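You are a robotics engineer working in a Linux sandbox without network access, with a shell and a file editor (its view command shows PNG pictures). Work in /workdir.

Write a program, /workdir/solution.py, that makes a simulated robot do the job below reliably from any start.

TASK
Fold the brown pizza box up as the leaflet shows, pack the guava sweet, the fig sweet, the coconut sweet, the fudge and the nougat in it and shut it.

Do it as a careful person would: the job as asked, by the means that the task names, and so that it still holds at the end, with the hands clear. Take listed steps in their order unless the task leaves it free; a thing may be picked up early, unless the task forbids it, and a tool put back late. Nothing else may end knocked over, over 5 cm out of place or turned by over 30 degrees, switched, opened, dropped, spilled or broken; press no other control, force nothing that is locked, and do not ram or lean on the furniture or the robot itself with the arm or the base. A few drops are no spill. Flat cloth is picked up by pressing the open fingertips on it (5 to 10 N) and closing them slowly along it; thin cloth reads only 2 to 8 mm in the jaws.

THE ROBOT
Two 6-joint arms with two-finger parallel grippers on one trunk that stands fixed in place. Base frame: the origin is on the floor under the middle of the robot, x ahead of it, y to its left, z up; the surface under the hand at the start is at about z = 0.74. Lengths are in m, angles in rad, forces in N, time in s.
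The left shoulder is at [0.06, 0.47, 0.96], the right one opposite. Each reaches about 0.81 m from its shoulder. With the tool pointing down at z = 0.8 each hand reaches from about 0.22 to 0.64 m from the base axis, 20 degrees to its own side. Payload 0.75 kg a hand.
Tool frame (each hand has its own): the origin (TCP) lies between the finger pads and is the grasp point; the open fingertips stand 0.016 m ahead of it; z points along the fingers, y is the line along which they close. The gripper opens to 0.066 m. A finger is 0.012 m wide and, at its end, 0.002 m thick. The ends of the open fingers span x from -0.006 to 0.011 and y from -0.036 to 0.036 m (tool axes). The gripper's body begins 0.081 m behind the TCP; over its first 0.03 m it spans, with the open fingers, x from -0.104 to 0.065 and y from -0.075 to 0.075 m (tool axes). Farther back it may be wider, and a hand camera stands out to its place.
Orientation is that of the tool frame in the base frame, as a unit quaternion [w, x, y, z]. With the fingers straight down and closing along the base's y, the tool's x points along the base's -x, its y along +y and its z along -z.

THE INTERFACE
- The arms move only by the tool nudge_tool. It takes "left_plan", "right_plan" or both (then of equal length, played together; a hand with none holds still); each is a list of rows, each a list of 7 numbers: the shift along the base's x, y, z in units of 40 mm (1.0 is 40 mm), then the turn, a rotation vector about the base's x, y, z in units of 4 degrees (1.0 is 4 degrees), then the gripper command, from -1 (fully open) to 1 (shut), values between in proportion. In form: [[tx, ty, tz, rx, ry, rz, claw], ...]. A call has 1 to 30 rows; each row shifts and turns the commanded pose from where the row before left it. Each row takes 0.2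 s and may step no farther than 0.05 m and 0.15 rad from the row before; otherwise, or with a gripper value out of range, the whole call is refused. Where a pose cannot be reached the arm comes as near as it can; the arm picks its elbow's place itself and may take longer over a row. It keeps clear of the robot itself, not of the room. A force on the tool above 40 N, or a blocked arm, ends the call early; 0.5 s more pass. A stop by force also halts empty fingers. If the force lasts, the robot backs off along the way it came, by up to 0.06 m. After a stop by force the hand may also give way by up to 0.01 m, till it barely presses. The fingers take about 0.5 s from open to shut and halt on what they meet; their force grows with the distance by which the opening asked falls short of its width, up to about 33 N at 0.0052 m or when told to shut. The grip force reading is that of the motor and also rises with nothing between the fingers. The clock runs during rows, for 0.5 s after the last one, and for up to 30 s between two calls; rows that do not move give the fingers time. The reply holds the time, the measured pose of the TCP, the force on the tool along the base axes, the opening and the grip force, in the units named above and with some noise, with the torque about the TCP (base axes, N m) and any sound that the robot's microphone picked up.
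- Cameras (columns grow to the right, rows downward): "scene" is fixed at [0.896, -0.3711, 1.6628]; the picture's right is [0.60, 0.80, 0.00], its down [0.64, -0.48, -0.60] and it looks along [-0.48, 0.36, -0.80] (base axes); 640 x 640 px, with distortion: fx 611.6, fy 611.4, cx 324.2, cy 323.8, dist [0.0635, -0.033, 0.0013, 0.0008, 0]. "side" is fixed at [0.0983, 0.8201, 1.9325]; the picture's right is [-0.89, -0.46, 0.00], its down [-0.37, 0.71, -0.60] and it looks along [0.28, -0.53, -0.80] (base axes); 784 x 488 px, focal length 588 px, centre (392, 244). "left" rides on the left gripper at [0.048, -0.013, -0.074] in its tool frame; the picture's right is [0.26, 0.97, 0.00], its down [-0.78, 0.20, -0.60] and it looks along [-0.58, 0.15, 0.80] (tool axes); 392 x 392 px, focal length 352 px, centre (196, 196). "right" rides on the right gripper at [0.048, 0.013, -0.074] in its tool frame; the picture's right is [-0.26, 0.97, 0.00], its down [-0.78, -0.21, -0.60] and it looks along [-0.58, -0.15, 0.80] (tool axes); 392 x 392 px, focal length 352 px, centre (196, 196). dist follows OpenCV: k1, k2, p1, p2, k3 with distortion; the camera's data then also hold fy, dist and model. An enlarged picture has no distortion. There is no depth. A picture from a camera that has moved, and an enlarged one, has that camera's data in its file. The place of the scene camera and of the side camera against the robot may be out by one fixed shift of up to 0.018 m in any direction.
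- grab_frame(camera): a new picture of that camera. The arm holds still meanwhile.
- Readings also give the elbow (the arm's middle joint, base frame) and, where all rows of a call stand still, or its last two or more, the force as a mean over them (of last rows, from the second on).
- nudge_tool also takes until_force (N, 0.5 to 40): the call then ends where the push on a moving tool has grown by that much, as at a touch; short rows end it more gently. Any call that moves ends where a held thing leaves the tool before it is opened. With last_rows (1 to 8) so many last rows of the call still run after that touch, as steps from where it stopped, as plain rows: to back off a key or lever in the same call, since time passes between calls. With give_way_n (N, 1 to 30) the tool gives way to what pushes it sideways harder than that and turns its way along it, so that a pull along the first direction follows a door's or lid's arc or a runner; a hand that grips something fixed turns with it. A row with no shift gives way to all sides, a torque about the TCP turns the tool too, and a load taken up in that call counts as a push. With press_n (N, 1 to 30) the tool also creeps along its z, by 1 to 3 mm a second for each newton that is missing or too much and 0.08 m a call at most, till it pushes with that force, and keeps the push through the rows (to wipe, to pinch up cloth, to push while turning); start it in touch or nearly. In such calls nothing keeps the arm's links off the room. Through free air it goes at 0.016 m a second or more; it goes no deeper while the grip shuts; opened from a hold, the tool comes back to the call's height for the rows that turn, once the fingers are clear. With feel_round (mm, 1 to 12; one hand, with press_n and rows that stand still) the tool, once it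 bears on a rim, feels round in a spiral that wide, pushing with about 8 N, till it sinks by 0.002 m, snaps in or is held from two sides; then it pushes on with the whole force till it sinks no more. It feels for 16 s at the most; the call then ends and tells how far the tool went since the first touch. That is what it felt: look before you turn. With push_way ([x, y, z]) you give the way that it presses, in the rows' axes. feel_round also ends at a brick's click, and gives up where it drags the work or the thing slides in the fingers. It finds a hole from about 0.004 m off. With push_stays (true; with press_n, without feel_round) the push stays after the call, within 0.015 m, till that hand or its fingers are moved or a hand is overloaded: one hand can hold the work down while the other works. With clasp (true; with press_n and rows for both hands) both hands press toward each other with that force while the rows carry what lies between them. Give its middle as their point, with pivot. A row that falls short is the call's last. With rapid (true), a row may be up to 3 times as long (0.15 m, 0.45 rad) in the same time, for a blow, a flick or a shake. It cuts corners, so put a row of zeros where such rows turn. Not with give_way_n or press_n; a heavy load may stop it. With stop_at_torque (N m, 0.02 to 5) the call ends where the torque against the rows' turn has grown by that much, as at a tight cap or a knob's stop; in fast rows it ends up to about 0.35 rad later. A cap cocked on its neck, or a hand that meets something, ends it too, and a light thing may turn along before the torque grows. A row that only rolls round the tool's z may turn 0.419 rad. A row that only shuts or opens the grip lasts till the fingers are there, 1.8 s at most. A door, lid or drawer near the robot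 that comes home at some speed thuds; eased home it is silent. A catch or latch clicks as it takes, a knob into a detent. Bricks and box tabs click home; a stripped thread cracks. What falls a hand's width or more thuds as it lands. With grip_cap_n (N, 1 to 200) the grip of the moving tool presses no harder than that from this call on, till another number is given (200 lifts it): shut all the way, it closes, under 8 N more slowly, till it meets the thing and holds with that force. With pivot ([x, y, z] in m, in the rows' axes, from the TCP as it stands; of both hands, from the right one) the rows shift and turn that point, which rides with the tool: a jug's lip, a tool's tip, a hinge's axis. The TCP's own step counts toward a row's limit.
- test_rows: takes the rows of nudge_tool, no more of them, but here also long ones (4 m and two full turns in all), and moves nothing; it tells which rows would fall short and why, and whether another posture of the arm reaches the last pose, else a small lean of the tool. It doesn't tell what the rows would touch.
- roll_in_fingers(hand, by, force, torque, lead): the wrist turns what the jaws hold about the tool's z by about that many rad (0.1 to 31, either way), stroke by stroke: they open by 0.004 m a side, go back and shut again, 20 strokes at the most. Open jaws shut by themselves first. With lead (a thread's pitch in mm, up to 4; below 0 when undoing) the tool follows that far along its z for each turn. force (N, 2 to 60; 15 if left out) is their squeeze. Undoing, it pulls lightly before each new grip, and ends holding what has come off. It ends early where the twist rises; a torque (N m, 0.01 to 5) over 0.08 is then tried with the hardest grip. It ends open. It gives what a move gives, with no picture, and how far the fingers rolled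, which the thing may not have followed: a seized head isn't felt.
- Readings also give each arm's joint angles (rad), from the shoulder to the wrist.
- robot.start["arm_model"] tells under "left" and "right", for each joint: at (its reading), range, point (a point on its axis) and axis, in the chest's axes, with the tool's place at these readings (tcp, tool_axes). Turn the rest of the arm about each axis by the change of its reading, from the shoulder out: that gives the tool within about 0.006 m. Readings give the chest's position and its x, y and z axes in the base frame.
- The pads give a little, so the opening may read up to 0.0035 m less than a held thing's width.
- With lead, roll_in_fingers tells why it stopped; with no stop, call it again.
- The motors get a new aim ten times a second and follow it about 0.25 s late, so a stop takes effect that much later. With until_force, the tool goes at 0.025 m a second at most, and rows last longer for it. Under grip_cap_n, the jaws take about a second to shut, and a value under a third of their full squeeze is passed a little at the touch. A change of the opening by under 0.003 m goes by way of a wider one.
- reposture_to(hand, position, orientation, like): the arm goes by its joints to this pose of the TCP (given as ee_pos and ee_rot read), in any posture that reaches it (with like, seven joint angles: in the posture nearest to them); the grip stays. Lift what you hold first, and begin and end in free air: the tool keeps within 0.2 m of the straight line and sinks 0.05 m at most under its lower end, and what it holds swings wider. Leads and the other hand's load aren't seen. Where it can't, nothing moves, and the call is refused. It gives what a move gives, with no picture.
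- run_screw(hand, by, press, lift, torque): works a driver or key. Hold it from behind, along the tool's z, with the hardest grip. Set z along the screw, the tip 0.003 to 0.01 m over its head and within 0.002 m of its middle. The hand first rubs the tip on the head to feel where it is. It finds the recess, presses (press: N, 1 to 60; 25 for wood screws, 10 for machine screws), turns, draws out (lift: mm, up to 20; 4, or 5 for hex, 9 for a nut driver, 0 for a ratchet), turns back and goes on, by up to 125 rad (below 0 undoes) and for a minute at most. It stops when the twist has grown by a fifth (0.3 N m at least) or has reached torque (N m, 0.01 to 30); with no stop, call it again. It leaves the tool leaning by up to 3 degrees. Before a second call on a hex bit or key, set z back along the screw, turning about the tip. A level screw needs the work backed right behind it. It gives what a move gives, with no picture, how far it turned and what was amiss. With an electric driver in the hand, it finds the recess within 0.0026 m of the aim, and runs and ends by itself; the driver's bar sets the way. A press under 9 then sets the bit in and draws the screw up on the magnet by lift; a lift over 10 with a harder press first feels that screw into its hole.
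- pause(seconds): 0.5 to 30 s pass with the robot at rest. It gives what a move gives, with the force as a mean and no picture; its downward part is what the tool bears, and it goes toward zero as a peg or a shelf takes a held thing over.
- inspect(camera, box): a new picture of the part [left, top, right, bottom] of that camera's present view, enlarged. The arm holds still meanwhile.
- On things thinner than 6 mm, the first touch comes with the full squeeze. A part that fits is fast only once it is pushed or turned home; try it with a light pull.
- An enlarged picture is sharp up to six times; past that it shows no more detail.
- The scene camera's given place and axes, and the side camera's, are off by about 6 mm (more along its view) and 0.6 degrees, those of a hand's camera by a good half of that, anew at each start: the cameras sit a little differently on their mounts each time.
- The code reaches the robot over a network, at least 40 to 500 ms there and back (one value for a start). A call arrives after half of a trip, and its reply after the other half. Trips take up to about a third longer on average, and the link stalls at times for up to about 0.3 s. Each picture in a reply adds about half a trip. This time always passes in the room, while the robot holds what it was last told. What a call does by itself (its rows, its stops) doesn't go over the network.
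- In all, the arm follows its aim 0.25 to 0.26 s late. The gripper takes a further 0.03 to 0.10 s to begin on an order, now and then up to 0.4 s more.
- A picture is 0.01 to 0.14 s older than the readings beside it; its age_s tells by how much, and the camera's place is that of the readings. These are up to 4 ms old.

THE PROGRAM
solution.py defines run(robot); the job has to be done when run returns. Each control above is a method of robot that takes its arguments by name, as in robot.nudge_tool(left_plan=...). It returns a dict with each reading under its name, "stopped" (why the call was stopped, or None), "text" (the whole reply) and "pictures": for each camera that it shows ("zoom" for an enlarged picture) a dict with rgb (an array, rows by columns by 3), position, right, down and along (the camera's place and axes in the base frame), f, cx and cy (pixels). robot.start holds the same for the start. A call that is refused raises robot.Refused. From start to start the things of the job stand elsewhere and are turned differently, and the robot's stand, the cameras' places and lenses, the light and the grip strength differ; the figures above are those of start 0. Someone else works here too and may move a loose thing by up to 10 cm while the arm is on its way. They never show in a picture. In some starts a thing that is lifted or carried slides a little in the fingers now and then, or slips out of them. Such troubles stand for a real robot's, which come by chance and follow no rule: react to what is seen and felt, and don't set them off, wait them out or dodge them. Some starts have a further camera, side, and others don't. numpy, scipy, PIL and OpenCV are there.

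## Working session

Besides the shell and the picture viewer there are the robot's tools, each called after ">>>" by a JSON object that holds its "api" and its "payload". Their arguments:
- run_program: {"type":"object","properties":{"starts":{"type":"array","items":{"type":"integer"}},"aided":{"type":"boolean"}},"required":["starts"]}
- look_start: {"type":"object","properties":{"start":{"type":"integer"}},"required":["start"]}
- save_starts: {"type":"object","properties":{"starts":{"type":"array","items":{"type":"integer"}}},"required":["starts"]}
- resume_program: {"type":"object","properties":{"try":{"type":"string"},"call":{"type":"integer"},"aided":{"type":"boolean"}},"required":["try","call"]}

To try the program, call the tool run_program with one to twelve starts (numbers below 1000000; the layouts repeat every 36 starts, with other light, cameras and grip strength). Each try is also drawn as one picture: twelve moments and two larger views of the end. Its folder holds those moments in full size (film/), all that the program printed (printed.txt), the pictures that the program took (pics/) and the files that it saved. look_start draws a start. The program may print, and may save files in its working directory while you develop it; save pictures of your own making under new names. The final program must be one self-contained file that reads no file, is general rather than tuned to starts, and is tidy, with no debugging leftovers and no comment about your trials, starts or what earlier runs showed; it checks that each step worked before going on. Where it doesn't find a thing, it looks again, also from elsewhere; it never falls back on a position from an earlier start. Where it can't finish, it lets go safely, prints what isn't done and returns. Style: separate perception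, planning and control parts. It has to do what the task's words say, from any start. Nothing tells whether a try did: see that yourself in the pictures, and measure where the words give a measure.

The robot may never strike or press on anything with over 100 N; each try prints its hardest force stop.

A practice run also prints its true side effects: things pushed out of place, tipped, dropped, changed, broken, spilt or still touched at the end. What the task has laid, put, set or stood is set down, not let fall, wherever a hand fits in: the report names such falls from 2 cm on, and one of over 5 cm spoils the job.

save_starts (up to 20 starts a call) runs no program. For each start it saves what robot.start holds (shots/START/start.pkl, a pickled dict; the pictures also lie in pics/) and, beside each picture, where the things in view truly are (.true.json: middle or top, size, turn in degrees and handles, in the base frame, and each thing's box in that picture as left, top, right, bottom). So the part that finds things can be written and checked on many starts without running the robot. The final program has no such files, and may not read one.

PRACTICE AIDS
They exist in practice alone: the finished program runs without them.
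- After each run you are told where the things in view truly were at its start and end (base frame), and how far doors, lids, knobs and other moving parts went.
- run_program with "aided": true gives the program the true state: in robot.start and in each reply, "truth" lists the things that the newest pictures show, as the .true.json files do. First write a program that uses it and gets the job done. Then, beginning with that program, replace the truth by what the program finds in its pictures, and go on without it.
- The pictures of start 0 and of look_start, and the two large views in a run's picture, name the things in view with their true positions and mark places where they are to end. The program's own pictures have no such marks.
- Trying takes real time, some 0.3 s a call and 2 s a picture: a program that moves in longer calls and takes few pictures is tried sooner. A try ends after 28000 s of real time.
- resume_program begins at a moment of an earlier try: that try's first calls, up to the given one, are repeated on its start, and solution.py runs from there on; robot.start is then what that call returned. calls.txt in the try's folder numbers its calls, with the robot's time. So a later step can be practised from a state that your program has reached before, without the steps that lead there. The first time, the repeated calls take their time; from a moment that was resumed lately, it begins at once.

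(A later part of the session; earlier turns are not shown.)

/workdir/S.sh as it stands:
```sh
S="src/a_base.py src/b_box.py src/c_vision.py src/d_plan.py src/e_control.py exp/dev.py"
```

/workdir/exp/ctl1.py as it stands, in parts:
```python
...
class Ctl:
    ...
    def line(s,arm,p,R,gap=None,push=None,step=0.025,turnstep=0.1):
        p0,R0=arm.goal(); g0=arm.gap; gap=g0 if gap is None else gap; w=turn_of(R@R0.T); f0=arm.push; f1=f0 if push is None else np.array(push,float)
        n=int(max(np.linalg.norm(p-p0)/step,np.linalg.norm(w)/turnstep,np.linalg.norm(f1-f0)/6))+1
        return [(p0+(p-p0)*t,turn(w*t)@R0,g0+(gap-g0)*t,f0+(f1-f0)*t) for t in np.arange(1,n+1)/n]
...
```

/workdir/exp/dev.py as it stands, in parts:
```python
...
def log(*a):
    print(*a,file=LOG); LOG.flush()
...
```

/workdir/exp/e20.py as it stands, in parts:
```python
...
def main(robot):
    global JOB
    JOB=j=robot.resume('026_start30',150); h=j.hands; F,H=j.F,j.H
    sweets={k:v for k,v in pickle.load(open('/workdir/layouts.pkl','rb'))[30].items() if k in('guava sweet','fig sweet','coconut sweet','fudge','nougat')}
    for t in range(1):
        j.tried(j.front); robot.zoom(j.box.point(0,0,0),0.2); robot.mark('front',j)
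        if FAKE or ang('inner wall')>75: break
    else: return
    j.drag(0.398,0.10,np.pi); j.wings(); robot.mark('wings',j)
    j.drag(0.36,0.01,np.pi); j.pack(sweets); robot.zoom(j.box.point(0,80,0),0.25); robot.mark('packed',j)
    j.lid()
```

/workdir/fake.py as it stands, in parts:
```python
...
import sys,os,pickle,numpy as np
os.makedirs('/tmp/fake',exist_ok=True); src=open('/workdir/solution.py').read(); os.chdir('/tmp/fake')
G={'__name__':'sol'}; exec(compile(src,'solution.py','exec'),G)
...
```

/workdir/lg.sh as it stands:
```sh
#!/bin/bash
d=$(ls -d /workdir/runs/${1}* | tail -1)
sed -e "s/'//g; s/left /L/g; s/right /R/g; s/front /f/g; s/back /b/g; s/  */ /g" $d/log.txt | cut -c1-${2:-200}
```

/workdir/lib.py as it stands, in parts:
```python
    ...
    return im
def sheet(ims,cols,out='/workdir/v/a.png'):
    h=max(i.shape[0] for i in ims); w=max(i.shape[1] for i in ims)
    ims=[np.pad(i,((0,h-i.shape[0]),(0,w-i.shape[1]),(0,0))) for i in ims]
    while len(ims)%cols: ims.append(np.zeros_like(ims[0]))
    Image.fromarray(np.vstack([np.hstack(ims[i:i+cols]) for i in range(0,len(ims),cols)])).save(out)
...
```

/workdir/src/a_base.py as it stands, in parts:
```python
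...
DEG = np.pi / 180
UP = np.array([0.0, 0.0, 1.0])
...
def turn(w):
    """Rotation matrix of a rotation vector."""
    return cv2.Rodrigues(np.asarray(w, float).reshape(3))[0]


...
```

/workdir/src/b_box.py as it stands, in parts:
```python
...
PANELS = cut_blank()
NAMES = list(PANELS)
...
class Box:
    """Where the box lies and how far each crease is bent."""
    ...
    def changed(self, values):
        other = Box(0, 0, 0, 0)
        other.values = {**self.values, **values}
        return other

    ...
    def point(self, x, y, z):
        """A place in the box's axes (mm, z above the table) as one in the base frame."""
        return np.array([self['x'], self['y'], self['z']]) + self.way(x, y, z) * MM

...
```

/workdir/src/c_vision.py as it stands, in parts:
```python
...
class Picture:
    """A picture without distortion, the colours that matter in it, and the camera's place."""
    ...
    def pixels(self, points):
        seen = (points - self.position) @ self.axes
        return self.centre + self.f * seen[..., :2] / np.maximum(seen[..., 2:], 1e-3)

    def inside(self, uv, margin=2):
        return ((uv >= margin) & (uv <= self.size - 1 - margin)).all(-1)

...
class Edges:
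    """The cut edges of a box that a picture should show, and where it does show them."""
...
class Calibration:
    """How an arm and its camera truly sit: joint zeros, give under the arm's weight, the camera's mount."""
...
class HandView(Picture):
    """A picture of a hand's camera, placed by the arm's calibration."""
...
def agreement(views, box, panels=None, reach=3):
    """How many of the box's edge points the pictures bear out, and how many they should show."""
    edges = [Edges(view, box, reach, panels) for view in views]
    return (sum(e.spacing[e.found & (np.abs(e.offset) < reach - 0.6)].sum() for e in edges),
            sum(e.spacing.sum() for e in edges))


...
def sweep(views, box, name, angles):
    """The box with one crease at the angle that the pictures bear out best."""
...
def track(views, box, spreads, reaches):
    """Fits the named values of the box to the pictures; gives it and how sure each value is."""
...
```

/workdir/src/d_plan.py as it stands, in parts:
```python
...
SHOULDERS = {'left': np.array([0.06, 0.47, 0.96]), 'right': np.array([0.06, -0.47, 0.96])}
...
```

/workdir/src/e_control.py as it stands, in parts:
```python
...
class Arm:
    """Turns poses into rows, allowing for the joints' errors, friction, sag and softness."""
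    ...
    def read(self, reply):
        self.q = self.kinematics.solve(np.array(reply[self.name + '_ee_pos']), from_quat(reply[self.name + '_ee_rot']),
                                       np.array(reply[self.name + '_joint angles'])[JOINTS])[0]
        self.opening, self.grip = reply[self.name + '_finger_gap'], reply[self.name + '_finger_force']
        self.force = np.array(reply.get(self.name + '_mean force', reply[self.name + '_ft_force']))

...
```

>>> {"api": "resume_program", "payload": {"try": "026_start30", "call": 150, "aided": true}}

```text
start 30: the program ran to its end; ended at 790 s after 183 calls; force stops 1, the hardest at 40 N; side effects: none; picture: runs/031_start30/film.png
truly, at the start (base frame, m): brown pizza box middle [0.34, 0.019, 0.741], turned -178.0 degrees; guava sweet middle [0.309, 0.355, 0.753], turned -172.0 degrees; brown pizza box inside top [0.34, 0.017, 0.743], turned -178.0 degrees; fig sweet middle [0.333, 0.448, 0.754], turned -75.0 degrees; coconut sweet middle [0.545, 0.314, 0.751], turned -12.0 degrees; fudge middle [0.355, -0.457, 0.752], turned -75.0 degrees; nougat middle [0.451, -0.381, 0.752], turned -135.0 degrees; brown pizza box inner wall middle [0.335, 0.194, 0.741], turned to 0.0 degrees (shut 90.0, open 0.0); brown pizza box wall top middle [0.336, 0.167, 0.741], turned to -0.0 degrees (shut 90.0, open 0.0); brown pizza box front wall middle [0.337, 0.14, 0.741], turned to -0.0 degrees (shut 90.0, open 0.0); brown pizza box left front ear middle [0.452, 0.144, 0.741], turned to -0.0 degrees (shut 90.0, open 0.0); brown pizza box back wall middle [0.343, -0.102, 0.741], turned to -0.0 degrees (shut 90.0, open 0.0); brown pizza box lid middle [0.346, -0.217, 0.741], turned to 0.0 degrees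 (shut 90.0, open 0.0); brown pizza box right back ear middle [0.228, -0.104, 0.741], turned to 0.0 degrees (shut 90.0, open 0.0); brown pizza box right lid wing middle [0.241, -0.223, 0.741], turned to 0.0 degrees (shut 90.0, open 0.0); brown pizza box right front ear middle [0.221, 0.138, 0.741], turned to -0.0 degrees (shut 90.0, open 0.0)
truly, at the end (base frame, m): brown pizza box middle [0.376, 0.02, 0.741], turned 180.0 degrees; guava sweet middle [0.321, 0.067, 0.756], turned 180.0 degrees; brown pizza box inside top [0.376, 0.018, 0.743], turned 180.0 degrees; fig sweet middle [0.416, 0.068, 0.757], turned 0.0 degrees; coconut sweet middle [0.577, 0.361, 0.751], turned -13.0 degrees; fudge middle [0.325, -0.035, 0.755], turned 0.0 degrees; nougat middle [0.426, -0.036, 0.755], turned 180.0 degrees; brown pizza box lid flap middle [0.374, -0.3, 0.788], turned to 100.2 degrees (shut 90.0, open 0.0); brown pizza box inner wall middle [0.376, 0.11, 0.767], turned to 99.1 degrees (shut 90.0, open 0.0); brown pizza box right side middle [0.284, 0.02, 0.766], turned to 89.3 degrees (shut 90.0, open 0.0); brown pizza box front wall middle [0.376, 0.117, 0.766], turned to 89.5 degrees (shut 90.0, open 0.0); brown pizza box wall top middle [0.376, 0.113, 0.79], turned to 79.9 degrees (shut 90.0, open 0.0); brown pizza box left side middle [0.467, 0.019, 0.766], turned to 91.3 degrees (shut 90.0, open 0.0); brown pizza box right front ear middle [0.314, 0.114, 0.766], turned to 89.6 degrees (shut 90.0, open 0.0); brown pizza box left front ear middle [0.438, 0.113, 0.765], turned to 89.6 degrees (shut 90.0, open 0.0); brown pizza box lid middle [0.375, -0.215, 0.759], turned to -1.3 degrees (shut 90.0, open 0.0)
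truly, parts that move: brown pizza box inner wall turns from 90 (shut) to 0 (open) degrees: 0 at the start, 0 to 109.6 on the way, 99.1 at the end; brown pizza box wall top turns from 90 (shut) to 0 (open) degrees: -0 at the start, -0 to 97 on the way, 79.9 at the end; brown pizza box front wall turns from 90 (shut) to 0 (open) degrees: -0 at the start, -0.1 to 90.5 on the way, 89.5 at the end; brown pizza box left front ear turns from 90 (shut) to 0 (open) degrees: -0 at the start, -0 to 90.4 on the way, 89.6 at the end; brown pizza box back wall turns from 90 (shut) to 0 (open) degrees: -0 at the start, -0.1 to 1.7 on the way, 0 at the end; brown pizza box lid turns from 90 (shut) to 0 (open) degrees: 0 at the start, -1.3 to 12.5 on the way, -1.3 at the end; brown pizza box right back ear turns from 90 (shut) to 0 (open) degrees: 0 at the start, 0 to 85.9 on the way, 83.8 at the end; brown pizza box right lid wing turns from 90 (shut) to 0 (open) degrees: 0 at the start, 0 to 15.6 on the way, 12.8 at the end
```

```bash
cd /workdir; ./lg.sh 031_start30 140 | grep -v '^  *p.* moved'
```

```text
TEXT #153 taken
 raised 90/40/32 ears 90/90 F [ 3.6 -3.7 6.3] g52.4 y-84 z51
 down 88/97/50 ears 90/90 F [ 3.4 -2.2 3.1] g34.8 y-80 z4
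MARK down 157
 shut 90/70/110 ears 90/90 F [-5.4 9. -4.6] g8.5 y-93 z4 False
 cap 5 90/70/110 ears 90/90 F [ 5.1 -4.1 -7.7] g8.5 y-93 z5 False
 up 90/70/110 ears 90/90 F [ -1.1 2.5 -16. ] g8.5 y-93 z10 False
 down 90/73/107 ears 90/90 F [-1.4 1.8 15.7] g8.5 y-93 z4 False
 cap 9 90/74/107 ears 90/90 F [ 6.2 -4.8 5.4] g8.5 y-93 z4 False
 up 90/73/107 ears 90/90 F [ -0.8 2.4 -16.1] g8.5 y-93 z9 False
TEXT #164 heard: click, click
 down 90/80/100 ears 90/90 F [-0.3 4.5 21.5] g8.5 y-93 z2 True
TEXT #165 3.21 times; it has an f, cx and cy of its own
 opened 90/80/99 ears 90/90 F [ 3. -4. 1.8] g24.5 y-94 z5
FRONT moved 2.3 0.9 0.2 agree 232/398 | #169 t357 [391. 22. 741.] -179.0 {inner wall: 99.2, wall top: 79.8, fwall: 89.5, Lfear: 89.6, Rbear:
MARK f170
after drag moved 0.8 13.1 0.3 agree 245/402 | #176 t369 [404. 82. 742.] 179.0 {inner wall: 99.2, wall top: 79.8, fwall: 89.5, Lfear: 89.6, R
PINCH Llid wing g54.2 | g54.1 F14,15 a4 | g53.4 F12,17 a16 | g14.6 F-3,12 a16 SET 16
 bent moved 0.1 2.9 -0.4 agree 27/66 |
BENT Llid wing goal 166 top 172.0 F [1. 1.5 7.8] SET 101.1
PINCH Rlid wing g52.3 | g51.8 F14,27 a4 | g51.4 F14,26 a16 | g32.2 F4,18 a10 SET 10
 bent moved -0.1 1.5 0.6 agree 29/114 |
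BENT Rlid wing goal 166 top 10.7 F [-0.4 -0.1 -0.2] SET 10.7
 bent moved 2.0 0.4 1.3 agree 38/114 |
BENT Rlid wing goal 166 top 10.7 F [-0.8 -0.5 -0.8] SET 10.7
 bent moved 3.2 1.6 1.2 agree 47/122 |
BENT Rlid wing goal 166 top 12.9 F [-0.2 0.9 -1. ] SET 12.9
PINCH lid flap g52.6 | g52.3 F10,26 a4 | g51.7 F13,24 a16 | g49.2 F13,25 a40 SET 15
 bent moved -0.3 1.9 0.0 agree 18/29 |
BENT lid flap goal 174 top 172.0 F [-2.8 -0.3 11.1] SET 101.2
WINGS moved 2.3 -0.5 0.3 agree 203/392 | #262 t599 [397. 85. 742.] -179.0 {inner wall: 99.1, wall top: 79.9, fwall: 89.5, Lfear: 89.6, Rbear
MARK wings 262
after drag moved -9.6 -10.8 0.5 agree 211/399 | #268 t611 [376. 18. 742.] 179.0 {inner wall: 99.1, wall top: 79.9, fwall: 89.5, Lfear: 89.6,
PACK guava sweet g 37.7 37.7
PACK fig sweet g 39.7 39.7
PACK coconut sweet g 0.0 0.0
PACK fudge g 34.6 34.7
PACK nougat g 30.7 30.7
PACKED moved -0.4 -3.4 0.4 agree 186/343 | #322 t758 [376. 20. 741.] 180.0 {inner wall: 99.1, wall top: 79.9, fwall: 89.5, Lfear: 89.6, Rbea
MARK packed 323
LID up 0/12/101/13/102/91/89 0.0024
 lifted moved 0.1 0.6 -0.2 agree 4/34 |
LID set 0/-1/101/13/100/91/89
TEXT #333 stops so far: 1, the hardest at 40 N
TEXT #333 stopped in row 30 (Rhand): the force on the tool passed its limit at 40 N (the readings are from after the stop); the commanded po
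STOPPED #333 stopped in row 30 (Rhand): the force on the tool passed its limit at 40 N (the readings are from after the stop); the commanded
CRASH ~~~~~~~~~~~~^^^^^^^^^^^^^^^^^^^^^^^^^^^^^^^^
 File "solution.py", line 939, in play
 self.send(plans, **options)
 ~~~~~~~~~^^^^^^^^^^^^^^^^^^
 File "solution.py", line 929, in send
 self.take(self.robot.nudge_tool(**{key: rows[first:first + 30] for key, rows in plans.items()}, **options))
 ~~~~~~~~~^^^^^^^^^^^^^^^^^^^^^^^^^^^^^^^^^^^^^^^^^^^^^^^^^^^^^^^^^^^^^^^^^^^^^^^^^^^^^^^^^^^^^^^^^^^^^^^^^^
 File "solution.py", line 906, in take
 raise Setback(reply[stopped] or a hand fell short)
<run_path>.Setback: stopped in row 30 (Rhand): the force on the tool passed its limit at 40 N (the readings are from after the stop); the co
```

View /workdir/runs/031_start30/film.png

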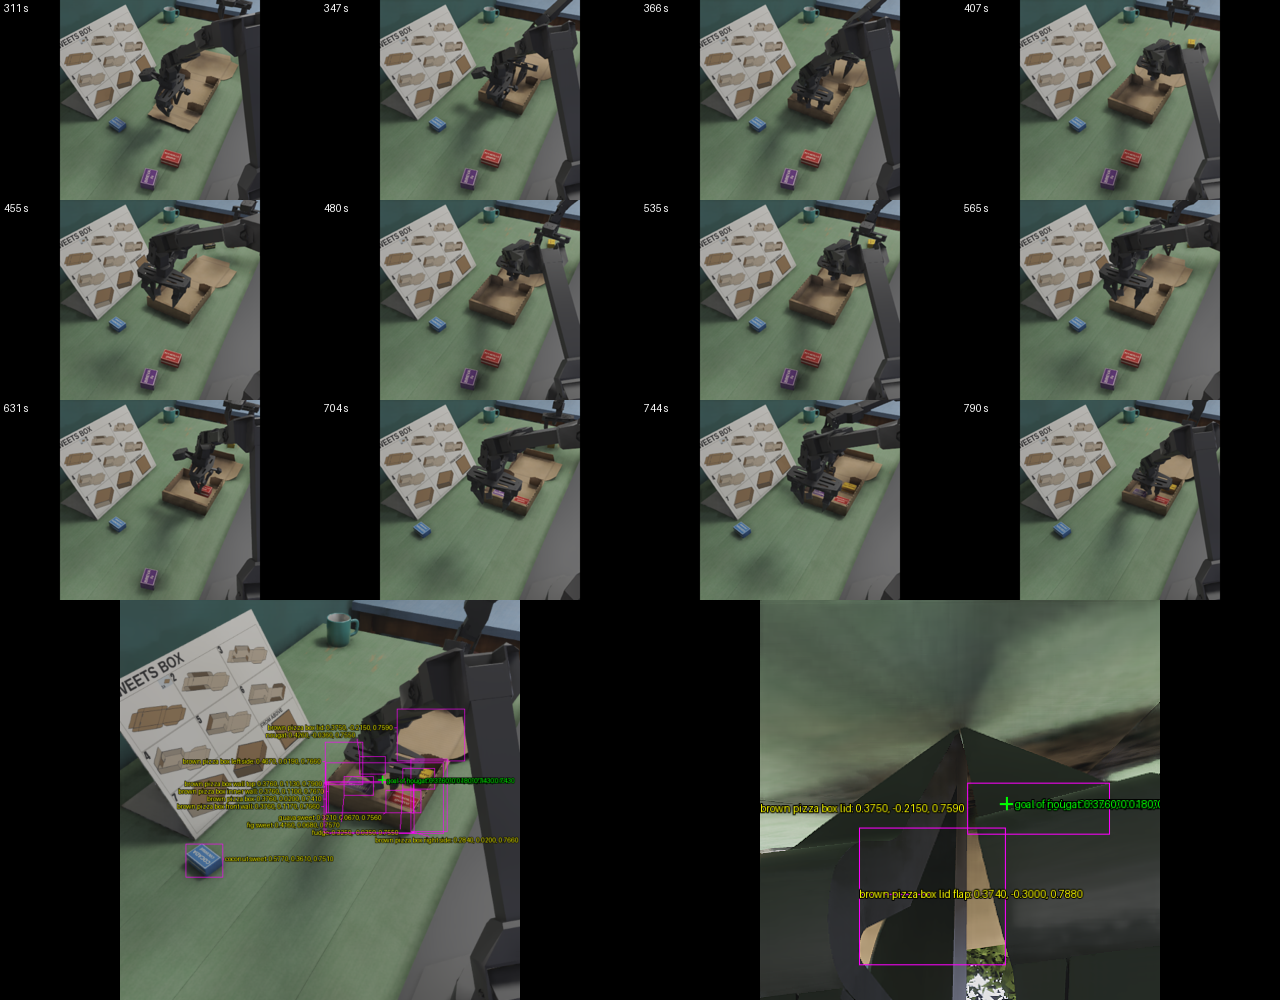

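```bash
cd /workdir; P=runs/031_start30; ls $P/film; ls $P/pics/*.png | tail -8; sed -n 322,335p $P/calls.txt; python3 - <<'E'
import pickle,numpy as np
sh=pickle.load(open('/workdir/runs/031_start30/shots.pkl','rb'))
for s in sh[-4:]:
    print(s['n'],list(s['pics']),s['reply']['right_ee_pos'],s['reply']['left_ee_pos'])
    for k in('box','back wall','lid','lid flap','right back ear','left back ear'): print('   ',k,{a:b for a,b in s['truth'][k].items() if a in('centre','size','now','tilt')})
E
```

```text
00_311s.png
01_347s.png
02_366s.png
03_407s.png
04_455s.png
05_480s.png
06_535s.png
07_565s.png
08_631s.png
09_704s.png
10_744s.png
11_790s.png
runs/031_start30/pics/307_right.png
runs/031_start30/pics/312_left.png
runs/031_start30/pics/313_right.png
runs/031_start30/pics/370_left.png
runs/031_start30/pics/371_right.png
runs/031_start30/pics/372_zoom.png
runs/031_start30/pics/376_right.png
runs/031_start30/pics/381_right.png
322 758.0 s grab_frame
323 758.4 s inspect
324 762.5 s nudge_tool
325 767.2 s nudge_tool
326 768.7 s nudge_tool
327 768.9 s grab_frame
328 772.0 s nudge_tool
329 777.3 s nudge_tool
330 780.4 s nudge_tool
331 782.5 s nudge_tool
332 782.7 s grab_frame
333 789.8 s nudge_tool
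322 ['right'] [0.3359, -0.3481, 0.9056] [0.3436, 0.2706, 0.9129]
    box {'centre': [0.376, 0.02, 0.741], 'size': [0.183, 0.193, 0.003], 'tilt': 0}
    back wall {'centre': [0.376, -0.1, 0.741], 'now': 0.0}
    lid {'centre': [0.375, -0.216, 0.742], 'now': -0.0}
    lid flap {'centre': [0.375, -0.303, 0.761], 'now': 101.0}
    right back ear {'centre': [0.311, -0.076, 0.766], 'now': 83.8}
    left back ear {'centre': [0.44, -0.074, 0.765], 'now': 86.8}
323 ['zoom'] [0.3359, -0.3481, 0.9056] [0.3436, 0.2706, 0.9129]
    box {'centre': [0.376, 0.02, 0.741], 'size': [0.183, 0.193, 0.003], 'tilt': 0}
    back wall {'centre': [0.376, -0.1, 0.741], 'now': 0.0}
    lid {'centre': [0.375, -0.216, 0.742], 'now': -0.0}
    lid flap {'centre': [0.375, -0.303, 0.761], 'now': 101.0}
    right back ear {'centre': [0.311, -0.076, 0.766], 'now': 83.8}
    left back ear {'centre': [0.44, -0.074, 0.765], 'now': 86.8}
327 ['right'] [0.3796, -0.3047, 0.773] [0.3731, 0.0192, 0.7649]
    box {'centre': [0.376, 0.02, 0.741], 'size': [0.183, 0.193, 0.003], 'tilt': 0}
    back wall {'centre': [0.376, -0.1, 0.741], 'now': 0.0}
    lid {'centre': [0.375, -0.216, 0.742], 'now': -0.1}
    lid flap {'centre': [0.375, -0.303, 0.761], 'now': 101.0}
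    right back ear {'centre': [0.311, -0.076, 0.766], 'now': 83.8}
    left back ear {'centre': [0.44, -0.074, 0.765], 'now': 86.8}
332 ['right'] [0.3793, -0.2802, 0.8505] [0.3728, 0.0191, 0.765]
    box {'centre': [0.376, 0.02, 0.741], 'size': [0.183, 0.193, 0.003], 'tilt': 0}
    back wall {'centre': [0.376, -0.1, 0.741], 'now': 0.0}
    lid {'centre': [0.374, -0.215, 0.759], 'now': -1.3}
    lid flap {'centre': [0.374, -0.3, 0.788], 'now': 100.2}
    right back ear {'centre': [0.311, -0.076, 0.766], 'now': 83.8}
    left back ear {'centre': [0.44, -0.074, 0.765], 'now': 86.8}
```

```bash
cd /workdir; ./lg.sh 031_start30 100 | sed -n 17,48p; python3 - <<'E'
import pickle,numpy as np,cv2
sh=pickle.load(open('/workdir/runs/031_start30/shots.pkl','rb'))
k=0
for s in sh:
    if 'box' in s and 176<s['n']<262:
        print(s['n'],s['tag'],list(s['pics']),np.round([s['box'][k]*1000 for k in 'xy'],1),round(s['box']['yaw']*57.3,1),s['truth']['box']['centre'],s['truth']['box']['yaw'])
E
```

```text
MARK f170
after drag moved 0.8 13.1 0.3 agree 245/402 | #176 t369 [404. 82. 742.] 179.0 {inner wall: 99.2, wal
 pre moved -0.7 1.1 -0.2 agree 57/66 |
 post moved 1.0 0.2 -0.3 agree 64/85 |
PINCH Llid wing g54.2 | g54.1 F14,15 a4 | g53.4 F12,17 a16 | g14.6 F-3,12 a16 SET 16
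 pre-bend moved 0.1 -0.3 -0.1 agree 67/108 |
 bent moved 0.1 2.9 -0.4 agree 27/66 |
BENT Llid wing goal 166 top 172.0 F [1. 1.5 7.8] SET 101.1
 pre moved -3.6 -3.2 -2.0 agree 39/44 |
 post moved 0.4 1.6 -0.8 agree 56/71 |
PINCH Rlid wing g52.3 | g51.8 F14,27 a4 | g51.4 F14,26 a16 | g32.2 F4,18 a10 SET 10
 pre-bend moved -0.1 -1.0 0.0 agree 75/112 |
 bent moved -0.1 1.5 0.6 agree 29/114 |
BENT Rlid wing goal 166 top 10.7 F [-0.4 -0.1 -0.2] SET 10.7
 pre-bend moved 0.3 -0.5 -0.0 agree 29/118 |
 bent moved 2.0 0.4 1.3 agree 38/114 |
BENT Rlid wing goal 166 top 10.7 F [-0.8 -0.5 -0.8] SET 10.7
 pre-bend moved -1.4 -1.8 1.2 agree 40/115 |
 bent moved 3.2 1.6 1.2 agree 47/122 |
BENT Rlid wing goal 166 top 12.9 F [-0.2 0.9 -1. ] SET 12.9
 pre moved 3.0 -6.7 1.0 agree 46/53 |
 post moved 0.9 0.3 0.2 agree 48/55 |
PINCH lid flap g52.6 | g52.3 F10,26 a4 | g51.7 F13,24 a16 | g49.2 F13,25 a40 SET 15
 pre-bend moved -0.5 0.0 -0.1 agree 41/53 |
 bent moved -0.3 1.9 0.0 agree 18/29 |
BENT lid flap goal 174 top 172.0 F [-2.8 -0.3 11.1] SET 101.2
WINGS moved 2.3 -0.5 0.3 agree 203/392 | #262 t599 [397. 85. 742.] -179.0 {inner wall: 99.1, wall to
MARK wings 262
after drag moved -9.6 -10.8 0.5 agree 211/399 | #268 t611 [376. 18. 742.] 179.0 {inner wall: 99.1, w
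PACK guava sweet g 37.7 37.7
PACK fig sweet g 39.7 39.7
PACK coconut sweet g 0.0 0.0
181   pre ['right'] [397.9  85.8] 180.1 [0.404, 0.082, 0.742] 179.0
189   post ['right'] [396.9  85.6] 179.8 [0.403, 0.082, 0.742] 179.0
194   pre-bend ['right'] [396.7  85.9] 179.8 [0.403, 0.082, 0.742] 179.0
198   bent ['right'] [396.6  83. ] 179.4 [0.407, 0.081, 0.742] 176.0
201   pre ['right'] [400.2  86.2] 177.4 [0.408, 0.081, 0.742] 176.0
209   post ['right'] [399.7  84.6] 176.6 [0.407, 0.08, 0.742] 176.0
215   pre-bend ['right'] [399.9  85.6] 176.6 [0.407, 0.08, 0.742] 176.0
219   bent ['right'] [399.9  84.2] 177.2 [0.398, 0.085, 0.742] -179.0
225   pre-bend ['right'] [399.6  84.7] 177.2 [0.398, 0.084, 0.742] -179.0
229   bent ['right'] [397.6  84.4] 178.5 [0.398, 0.085, 0.742] -179.0
235   pre-bend ['right'] [399.1  86.1] 179.7 [0.398, 0.085, 0.742] -179.0
239   bent ['right'] [395.9  84.5] 180.9 [0.398, 0.085, 0.742] -179.0
243   pre ['right'] [392.8  91.1] 181.8 [0.397, 0.085, 0.742] -179.0
251   post ['right'] [391.9  90.9] 182.1 [0.398, 0.085, 0.742] -179.0
255   pre-bend ['right'] [392.3  90.9] 181.9 [0.398, 0.085, 0.742] -179.0
259   bent ['right'] [392.7  89. ] 181.9 [0.397, 0.085, 0.742] -179.0
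261 WINGS ['left'] [390.4  89.4] 182.3 [0.397, 0.085, 0.742] -179.0
```

```bash
cd /workdir; cat > vis.py <<'E'
"""loads stored hand pictures as views"""
import os,glob,time; os.makedirs('/tmp/fake',exist_ok=True); os.chdir('/tmp/fake')
for f in('a_base','b_box','c_vision','d_plan','e_control'): exec(open('/workdir/src/%s.py'%f).read())
import pickle
np.set_printoptions(precision=1,suppress=True,linewidth=200)
def load(run):
    k=int(run.split('start')[1]); start=pickle.load(open(f'/workdir/shots/{k%36}/start.pkl','rb')); arms={h:Arm(h,start) for h in('left','right')}; out=[]
    for s in pickle.load(open(f'/workdir/runs/{run}/shots.pkl','rb')):
        if 'box' not in s or 'cal' not in s: continue
        h=list(s['pics'])[0]; d=dict(s['pics'][h]); d['rgb']=cv2.imdecode(d['rgb'],1); a=arms[h]; a.read(s['reply'])
        c=Calibration(a.kinematics); c.values=s['cal'][h]; v=HandView(d,c,a.q,a.opening); v.n=s['n']; v.hand=h
        if out and out[-1]['n']==s['n']-1 and out[-1]['tag']==s['tag'].strip(): out[-1]['views'].append(v); out[-1]['n']=s['n']; out[-1]['truth']=s['truth']
        else: out.append(dict(n=s['n'],tag=s['tag'].strip(),views=[v],box=Box(0,0,0,0).changed(s['box']),prior=Box(0,0,0,0).changed(s['prior']),truth=s['truth']))
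    return out
def draw(v,box,reach=4):
    im=cv2.resize(np.clip(v.rgb-4,0,255).astype(np.uint8)[...,::-1],None,fx=2,fy=2); e=Edges(v,box,reach)
    for uv,n,o,f in zip(e.uv,e.normal,e.offset,e.found): cv2.circle(im,tuple(np.round((uv-n*o)*2+.5).astype(int)),2,(0,255,0) if f and abs(o)<2.4 else (0,0,255),-1)
    return im
def sheet(ims,cols,size,name='/workdir/v/a.png'):
    ims=[cv2.resize(i,(size,size),interpolation=cv2.INTER_AREA) for i in ims]; ims+=[ims[0]*0]*(-len(ims)%cols)
    cv2.imwrite(name,np.vstack([np.hstack(ims[i:i+cols]) for i in range(0,len(ims),cols)]))
E
cat > /tmp/t.py <<'E'
exec(open('/workdir/vis.py').read())
for run in ('026_start0','026_start24','026_start30','031_start30'):
    L=load(run); last=None; print(run)
    for s in L:
        if s['tag'] in('post','bent','swept','nudged') :
            name=max(NAMES[1:],key=lambda n:abs(s['box'][n]-last[n])); t=time.time()
            b=sweep(s['views'],s['box'],name,np.arange(-50 if 'ear' in name else -3,112,2)*DEG); a0=b[name]/DEG
            b,sure=track(s['views'],b,{'x':.004,'y':.004,'yaw':.03,name:.1},(7,4,3))
            print(s['n'],s['tag'],name,'%.0f -> %.0f %.1f ±%.1f'%(s['box'][name]/DEG,a0,b[name]/DEG,sure[name]/DEG),'%.0f/%.0f'%agreement(s['views'],b,[name]),'%.0f/%.0f'%agreement(s['views'],b),'%.1fs'%(time.time()-t))
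        last=s['box']
E
python3 /tmp/t.py
```

```text
026_start0
44 post left side 12 -> 11 11.4 ±2.2 46/47 98/99 0.1s
53 bent left side 92 -> 91 90.4 ±1.5 23/32 71/111 0.1s
64 post right side 15 -> 15 14.9 ±1.9 35/36 90/93 0.1s
74 bent right side 86 -> 89 88.4 ±1.7 0/0 67/88 0.1s
92 swept left back ear 89 -> 36 36.0 ±5.7 0/0 78/97 0.1s
101 swept right back ear 90 -> 90 89.5 ±1.4 13/28 84/108 0.1s
114 swept left front ear 88 -> 88 89.4 ±1.5 11/26 105/147 0.1s
123 swept right front ear 89 -> 94 92.7 ±1.3 20/32 112/162 0.1s
129 nudged left side 92 -> 89 88.1 ±2.8 13/18 49/62 0.1s
134 nudged right side 86 -> 89 86.5 ±2.2 0/0 51/70 0.1s
150 post inner wall 9 -> 9 8.7 ±2.1 41/41 53/53 0.1s
026_start24
41 post left front ear 1 -> 62 62.1 ±5.6 1/4 10/99 0.1s
52 post left side 3 -> 83 83.0 ±5.7 0/0 0/11 0.1s
63 post left side 14 -> 81 81.0 ±5.7 0/0 0/8 0.1s
73 bent left side 92 -> 29 29.0 ±5.7 0/30 10/92 0.1s
84 post right front ear 1 -> -50 -50.0 ±5.7 0/0 0/97 0.1s
93 post front wall 0 -> -3 -3.0 ±5.7 0/0 0/95 0.1s
103 post right side 16 -> 71 71.0 ±5.7 0/0 0/16 0.1s
112 bent right side 87 -> 87 86.7 ±5.2 0/0 23/88 0.1s
129 swept left back ear 89 -> 38 38.0 ±5.7 0/0 73/97 0.1s
138 swept right back ear 87 -> 96 97.0 ±4.8 8/26 70/104 0.1s
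151 swept left front ear 89 -> 90 90.9 ±1.4 10/29 103/152 0.1s
159 swept right front ear 89 -> 92 92.0 ±1.1 19/31 101/160 0.1s
165 nudged left side 92 -> 89 88.2 ±2.9 12/17 46/60 0.1s
171 nudged right side 87 -> 91 91.8 ±1.7 23/23 65/93 0.1s
188 post inner wall 8 -> 9 8.4 ±2.1 41/41 52/52 0.1s
026_start30
45 post left side 13 -> 13 12.5 ±2.2 47/47 99/102 0.1s
53 bent left side 92 -> 91 90.0 ±2.1 14/31 60/109 0.1s
64 post right side 11 -> 11 11.4 ±2.1 39/39 96/99 0.1s
74 bent right side 87 -> 89 88.4 ±1.8 0/0 58/73 0.1s
93 swept left back ear 87 -> 34 34.0 ±5.7 0/0 75/91 0.1s
100 swept right back ear 86 -> 88 88.7 ±1.5 17/26 73/106 0.1s
113 swept left front ear 90 -> 94 93.6 ±1.0 17/28 104/148 0.1s
122 swept right front ear 89 -> 90 90.4 ±1.1 13/32 106/164 0.1s
128 nudged left side 92 -> 87 87.0 ±2.7 14/19 52/60 0.1s
134 nudged right side 88 -> 87 87.7 ±2.1 0/0 61/71 0.1s
150 post inner wall 10 -> 9 9.2 ±2.2 41/41 51/51 0.1s
031_start30
189 post left lid wing 16 -> 15 15.2 ±3.7 37/38 65/85 0.1s
198 bent left lid wing 101 -> 97 97.0 ±5.7 0/0 30/65 0.1s
209 post right lid wing 10 -> 11 11.3 ±3.8 33/34 57/72 0.1s
219 bent right lid wing 11 -> 87 87.0 ±5.7 0/0 28/92 0.1s
229 bent right back ear 86 -> -4 -4.0 ±5.7 0/0 38/87 0.1s
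239 bent right lid wing 13 -> 21 22.2 ±4.4 15/18 51/119 0.1s
251 post lid flap 15 -> 15 15.1 ±3.0 38/38 49/55 0.1s
259 bent lid flap 101 -> 109 110.2 ±1.8 18/29 34/57 0.1s
```

```bash
cd /workdir; cat > /tmp/t.py <<'E'
exec(open('/workdir/vis.py').read())
L=pickle.load(open('/workdir/layouts.pkl','rb'))
print([k for k in L[0]]); 
for k in L[0]:
    if 'box' not in k: print(k,{a:b for a,b in L[0][k].items() if a not in('name','box')})
S=200; ims=[]
for i in range(36):
    im=np.full((250,330,3),255,np.uint8); P=lambda p:(int((0.66-p[1])*250),int((1.0-p[0])*250))
    def rect(c,s,yaw,col,t=-1):
        R=turn(UP*yaw*DEG)[:2,:2]; pts=[P(np.array(c[:2])+R@(np.array(s[:2])*d/2)) for d in((1,1),(1,-1),(-1,-1),(-1,1))]; cv2.fillPoly(im,[np.array(pts)],col) if t<0 else cv2.polylines(im,[np.array(pts)],1,col)
    b=L[i]['brown pizza box']; B=Box(*b['centre'][:2],.74,b['yaw']*DEG)
    for n in NAMES: cv2.fillPoly(im,[np.array([P(B.point(x,y,0)) for x,y in PANELS[n][3]])],(150,190,220))
    for n,t in L[i].items():
        if 'box' in n: continue
        col={'guava sweet':(0,0,255),'fig sweet':(160,0,120),'coconut sweet':(255,100,0),'fudge':(0,200,230),'nougat':(40,40,40)}.get(n,(170,170,170))
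        if 'size' in t: rect(t['centre'],t['size'],t.get('yaw',0),col)
    for s in SHOULDERS.values(): cv2.circle(im,P(s),int(.585*250),(0,160,0))
    rect((0.39,-0.035),(0.30,0.66),0,(0,0,0),1); cv2.line(im,P((.18,1)),P((.18,-1)),(0,0,0)); cv2.putText(im,str(i),(3,20),0,.7,(0,0,0),2); cv2.rectangle(im,(0,0),(329,249),(0,0,0)); ims.append(im[:215])
cv2.imwrite('/workdir/v/a.png',np.vstack([np.hstack(ims[i:i+6]) for i in range(0,36,6)]))
E
python3 /tmp/t.py
```

```text
['brown pizza box', 'guava sweet', 'brown pizza box inside', 'fig sweet', 'coconut sweet', 'fudge', 'nougat', 'brown pizza box right back ear', 'brown pizza box right side', 'brown pizza box back wall', 'brown pizza box right lid wing', 'brown pizza box inner wall', 'brown pizza box lid', 'brown pizza box wall top', 'brown pizza box front wall', 'brown pizza box left front ear']
guava sweet {'centre': [0.345, 0.392, 0.753], 'size': [0.058, 0.038, 0.026], 'yaw': -28.0, 'tilt': 0, 'foot_top_z': [0.74, 0.766]}
fig sweet {'centre': [0.481, 0.362, 0.754], 'size': [0.05, 0.04, 0.028], 'yaw': 159.0, 'tilt': 0, 'foot_top_z': [0.74, 0.768]}
coconut sweet {'centre': [0.449, 0.479, 0.751], 'size': [0.054, 0.036, 0.022], 'yaw': -16.0, 'tilt': 0, 'foot_top_z': [0.74, 0.762]}
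fudge {'centre': [0.4, -0.388, 0.752], 'size': [0.056, 0.036, 0.024], 'yaw': -64.0, 'tilt': 0, 'foot_top_z': [0.74, 0.764]}
nougat {'centre': [0.537, -0.393, 0.752], 'size': [0.06, 0.032, 0.024], 'yaw': 78.0, 'tilt': 0, 'foot_top_z': [0.74, 0.764]}
```

View /workdir/v/a.png

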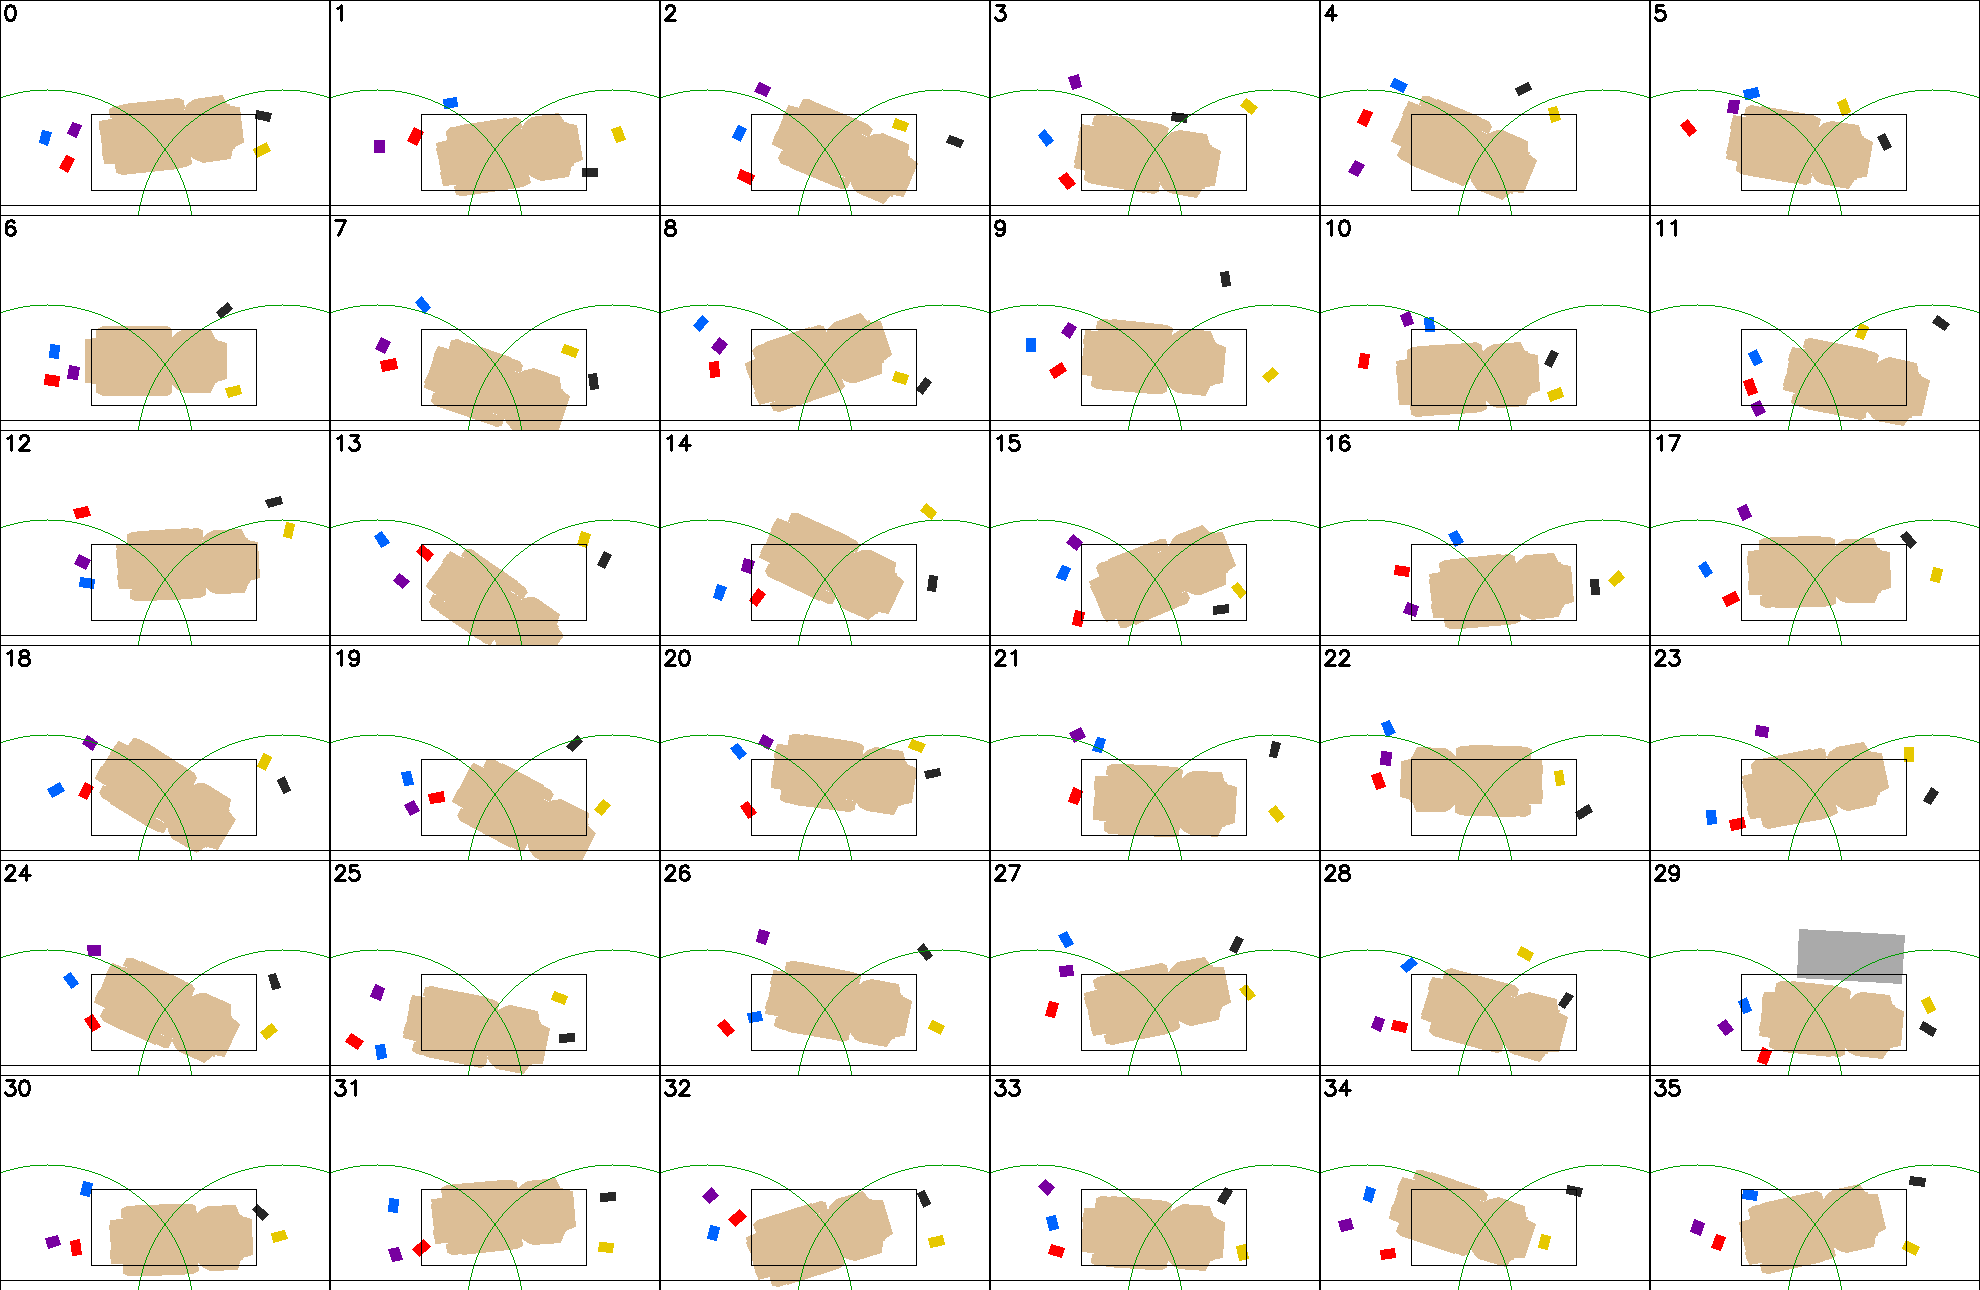

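```bash
cd /workdir; cat > /tmp/t.py <<'E'
exec(open('/workdir/vis.py').read())
L=pickle.load(open('/workdir/layouts.pkl','rb')); SW=['guava sweet','fig sweet','coconut sweet','fudge','nougat']
rows=[]
for cams in (('scene',),('left','right')):
  for n in SW:
    r=[]
    for i in range(36):
        st=pickle.load(open(f'/workdir/shots/{i}/start.pkl','rb'))
        for c in cams:
            p=Picture(st['pictures'][c]); X=np.array(L[i][n]['centre']); uv=p.pixels(X); h=p.f*0.045/np.linalg.norm(X-p.position)
            if p.inside(uv,h) and len(r)<18 and (c!='scene' or i%2==0):
                r.append(cv2.resize(np.clip(p.rgb-4,0,255).astype(np.uint8)[int(uv[1]-h):int(uv[1]+h),int(uv[0]-h):int(uv[0]+h),::-1],(80,80)))
    rows.append(np.hstack(r+[np.zeros((80,80,3),np.uint8)]*(18-len(r))))
cv2.imwrite('/workdir/v/a.png',np.vstack(rows))
E
python3 /tmp/t.py
```

```text
(no output)
```

View /workdir/v/a.png

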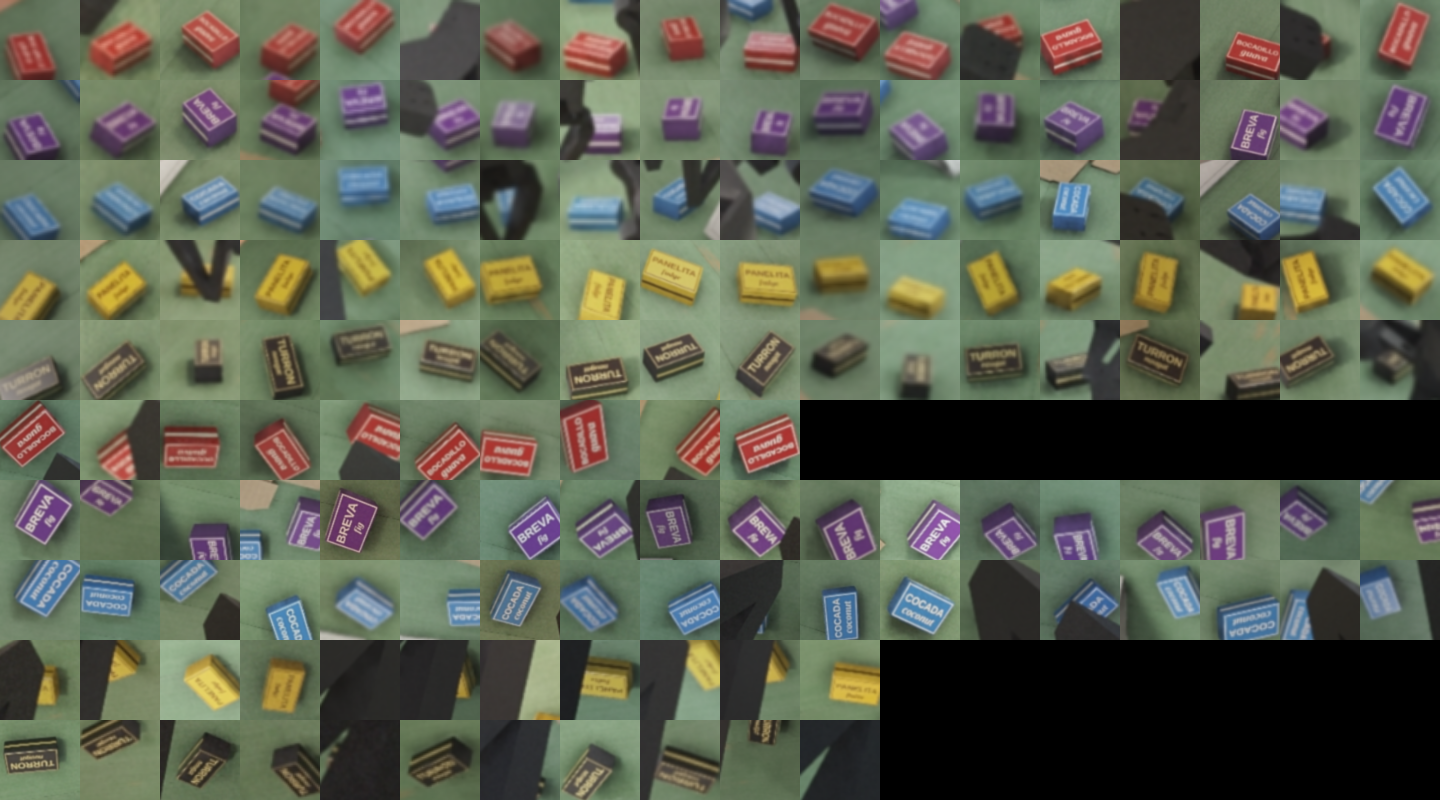

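```bash
cd /workdir; cat > /tmp/t.py <<'E'
exec(open('/workdir/vis.py').read())
L=pickle.load(open('/workdir/layouts.pkl','rb')); SW=['guava sweet','fig sweet','coconut sweet','fudge','nougat']
D={n:[] for n in SW+['card','table','dark']}
for i in range(36):
    st=pickle.load(open(f'/workdir/shots/{i}/start.pkl','rb'))
    for c in st['pictures']:
        p=Picture(st['pictures'][c]); lum=np.log(cv2.GaussianBlur(p.rgb,(0,0),1.2).mean(2)); F=np.dstack([p.redness,p.blueness,lum]); 
        if p.table.mean()<0.05: continue
        F=F-np.median(F[p.table],0); r=np.random.default_rng(0)
        for n,m in (('card',cv2.erode(p.card.astype(np.uint8),np.ones((15,15)))>0),('table',cv2.erode(p.table.astype(np.uint8),np.ones((7,7)))>0),('dark',cv2.erode(((F[...,2]<-.6)&~p.table).astype(np.uint8),np.ones((25,25)))>0)):
            if m.sum()>100: D[n].append(r.choice(F[m],60))
        for n in SW:
            X=np.array(L[i][n]['centre']); uv=p.pixels(X); h=p.f*0.04/np.linalg.norm(X-p.position)
            if not p.inside(uv,h): continue
            sl=np.s_[int(uv[1]-h):int(uv[1]+h),int(uv[0]-h):int(uv[0]+h)]; m=~p.table[sl]
            if m[0].any() or m[-1].any() or m[:,0].any() or m[:,-1].any(): continue
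            m=cv2.erode(m.astype(np.uint8),np.ones((3,3)))>0
            if m.sum()>60: D[n].append(r.choice(F[sl][m],80))
im=np.full((700,1400,3),255,np.uint8); col=dict(zip(D,[(0,0,255),(200,0,160),(255,100,0),(0,200,230),(0,0,0),(80,130,200),(0,180,0),(170,170,170)]))
for n in list(D)[::-1]:
    a=np.concatenate(D[n]); print(n,len(D[n]),*[np.round(np.percentile(a[:,k],[5,25,50,75,95]),2).tolist() for k in range(3)])
    for u,v,l in a: cv2.circle(im,(int(220+u*280),int(350-v*280)),1,col[n]); cv2.circle(im,(int(920+u*280),int(280-l*250)),1,col[n])
cv2.imwrite('/workdir/v/a.png',im)
E
python3 /tmp/t.py
```

```text
dark 137 [0.12, 0.15, 0.17, 0.19, 0.22] [0.14, 0.18, 0.22, 0.25, 0.29] [-1.28, -1.04, -0.9, -0.78, -0.66]
table 144 [-0.04, -0.02, -0.0, 0.01, 0.03] [-0.04, -0.01, -0.0, 0.01, 0.03] [-0.36, -0.07, 0.01, 0.07, 0.15]
card 144 [0.25, 0.29, 0.31, 0.4, 0.51] [-0.05, 0.0, 0.01, 0.03, 0.08] [-0.21, 0.04, 0.13, 0.2, 0.29]
nougat 16 [0.15, 0.2, 0.23, 0.26, 0.3] [-0.09, -0.04, 0.0, 0.07, 0.22] [-0.93, -0.54, -0.35, -0.15, 0.49]
fudge 8 [0.22, 0.26, 0.3, 0.34, 0.37] [-0.81, -0.65, -0.58, -0.48, -0.32] [-0.46, -0.16, 0.08, 0.15, 0.24]
coconut sweet 15 [-0.23, -0.14, -0.09, -0.05, 0.01] [0.27, 0.34, 0.39, 0.43, 0.49] [-0.42, -0.05, 0.12, 0.21, 0.36]
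fig sweet 8 [0.2, 0.26, 0.34, 0.4, 0.49] [0.28, 0.37, 0.44, 0.55, 0.65] [-0.72, -0.4, -0.09, 0.06, 0.27]
guava sweet 3 [0.27, 0.42, 0.58, 0.69, 0.94] [-0.03, 0.03, 0.08, 0.11, 0.13] [-0.65, -0.3, -0.18, -0.04, 0.09]
```

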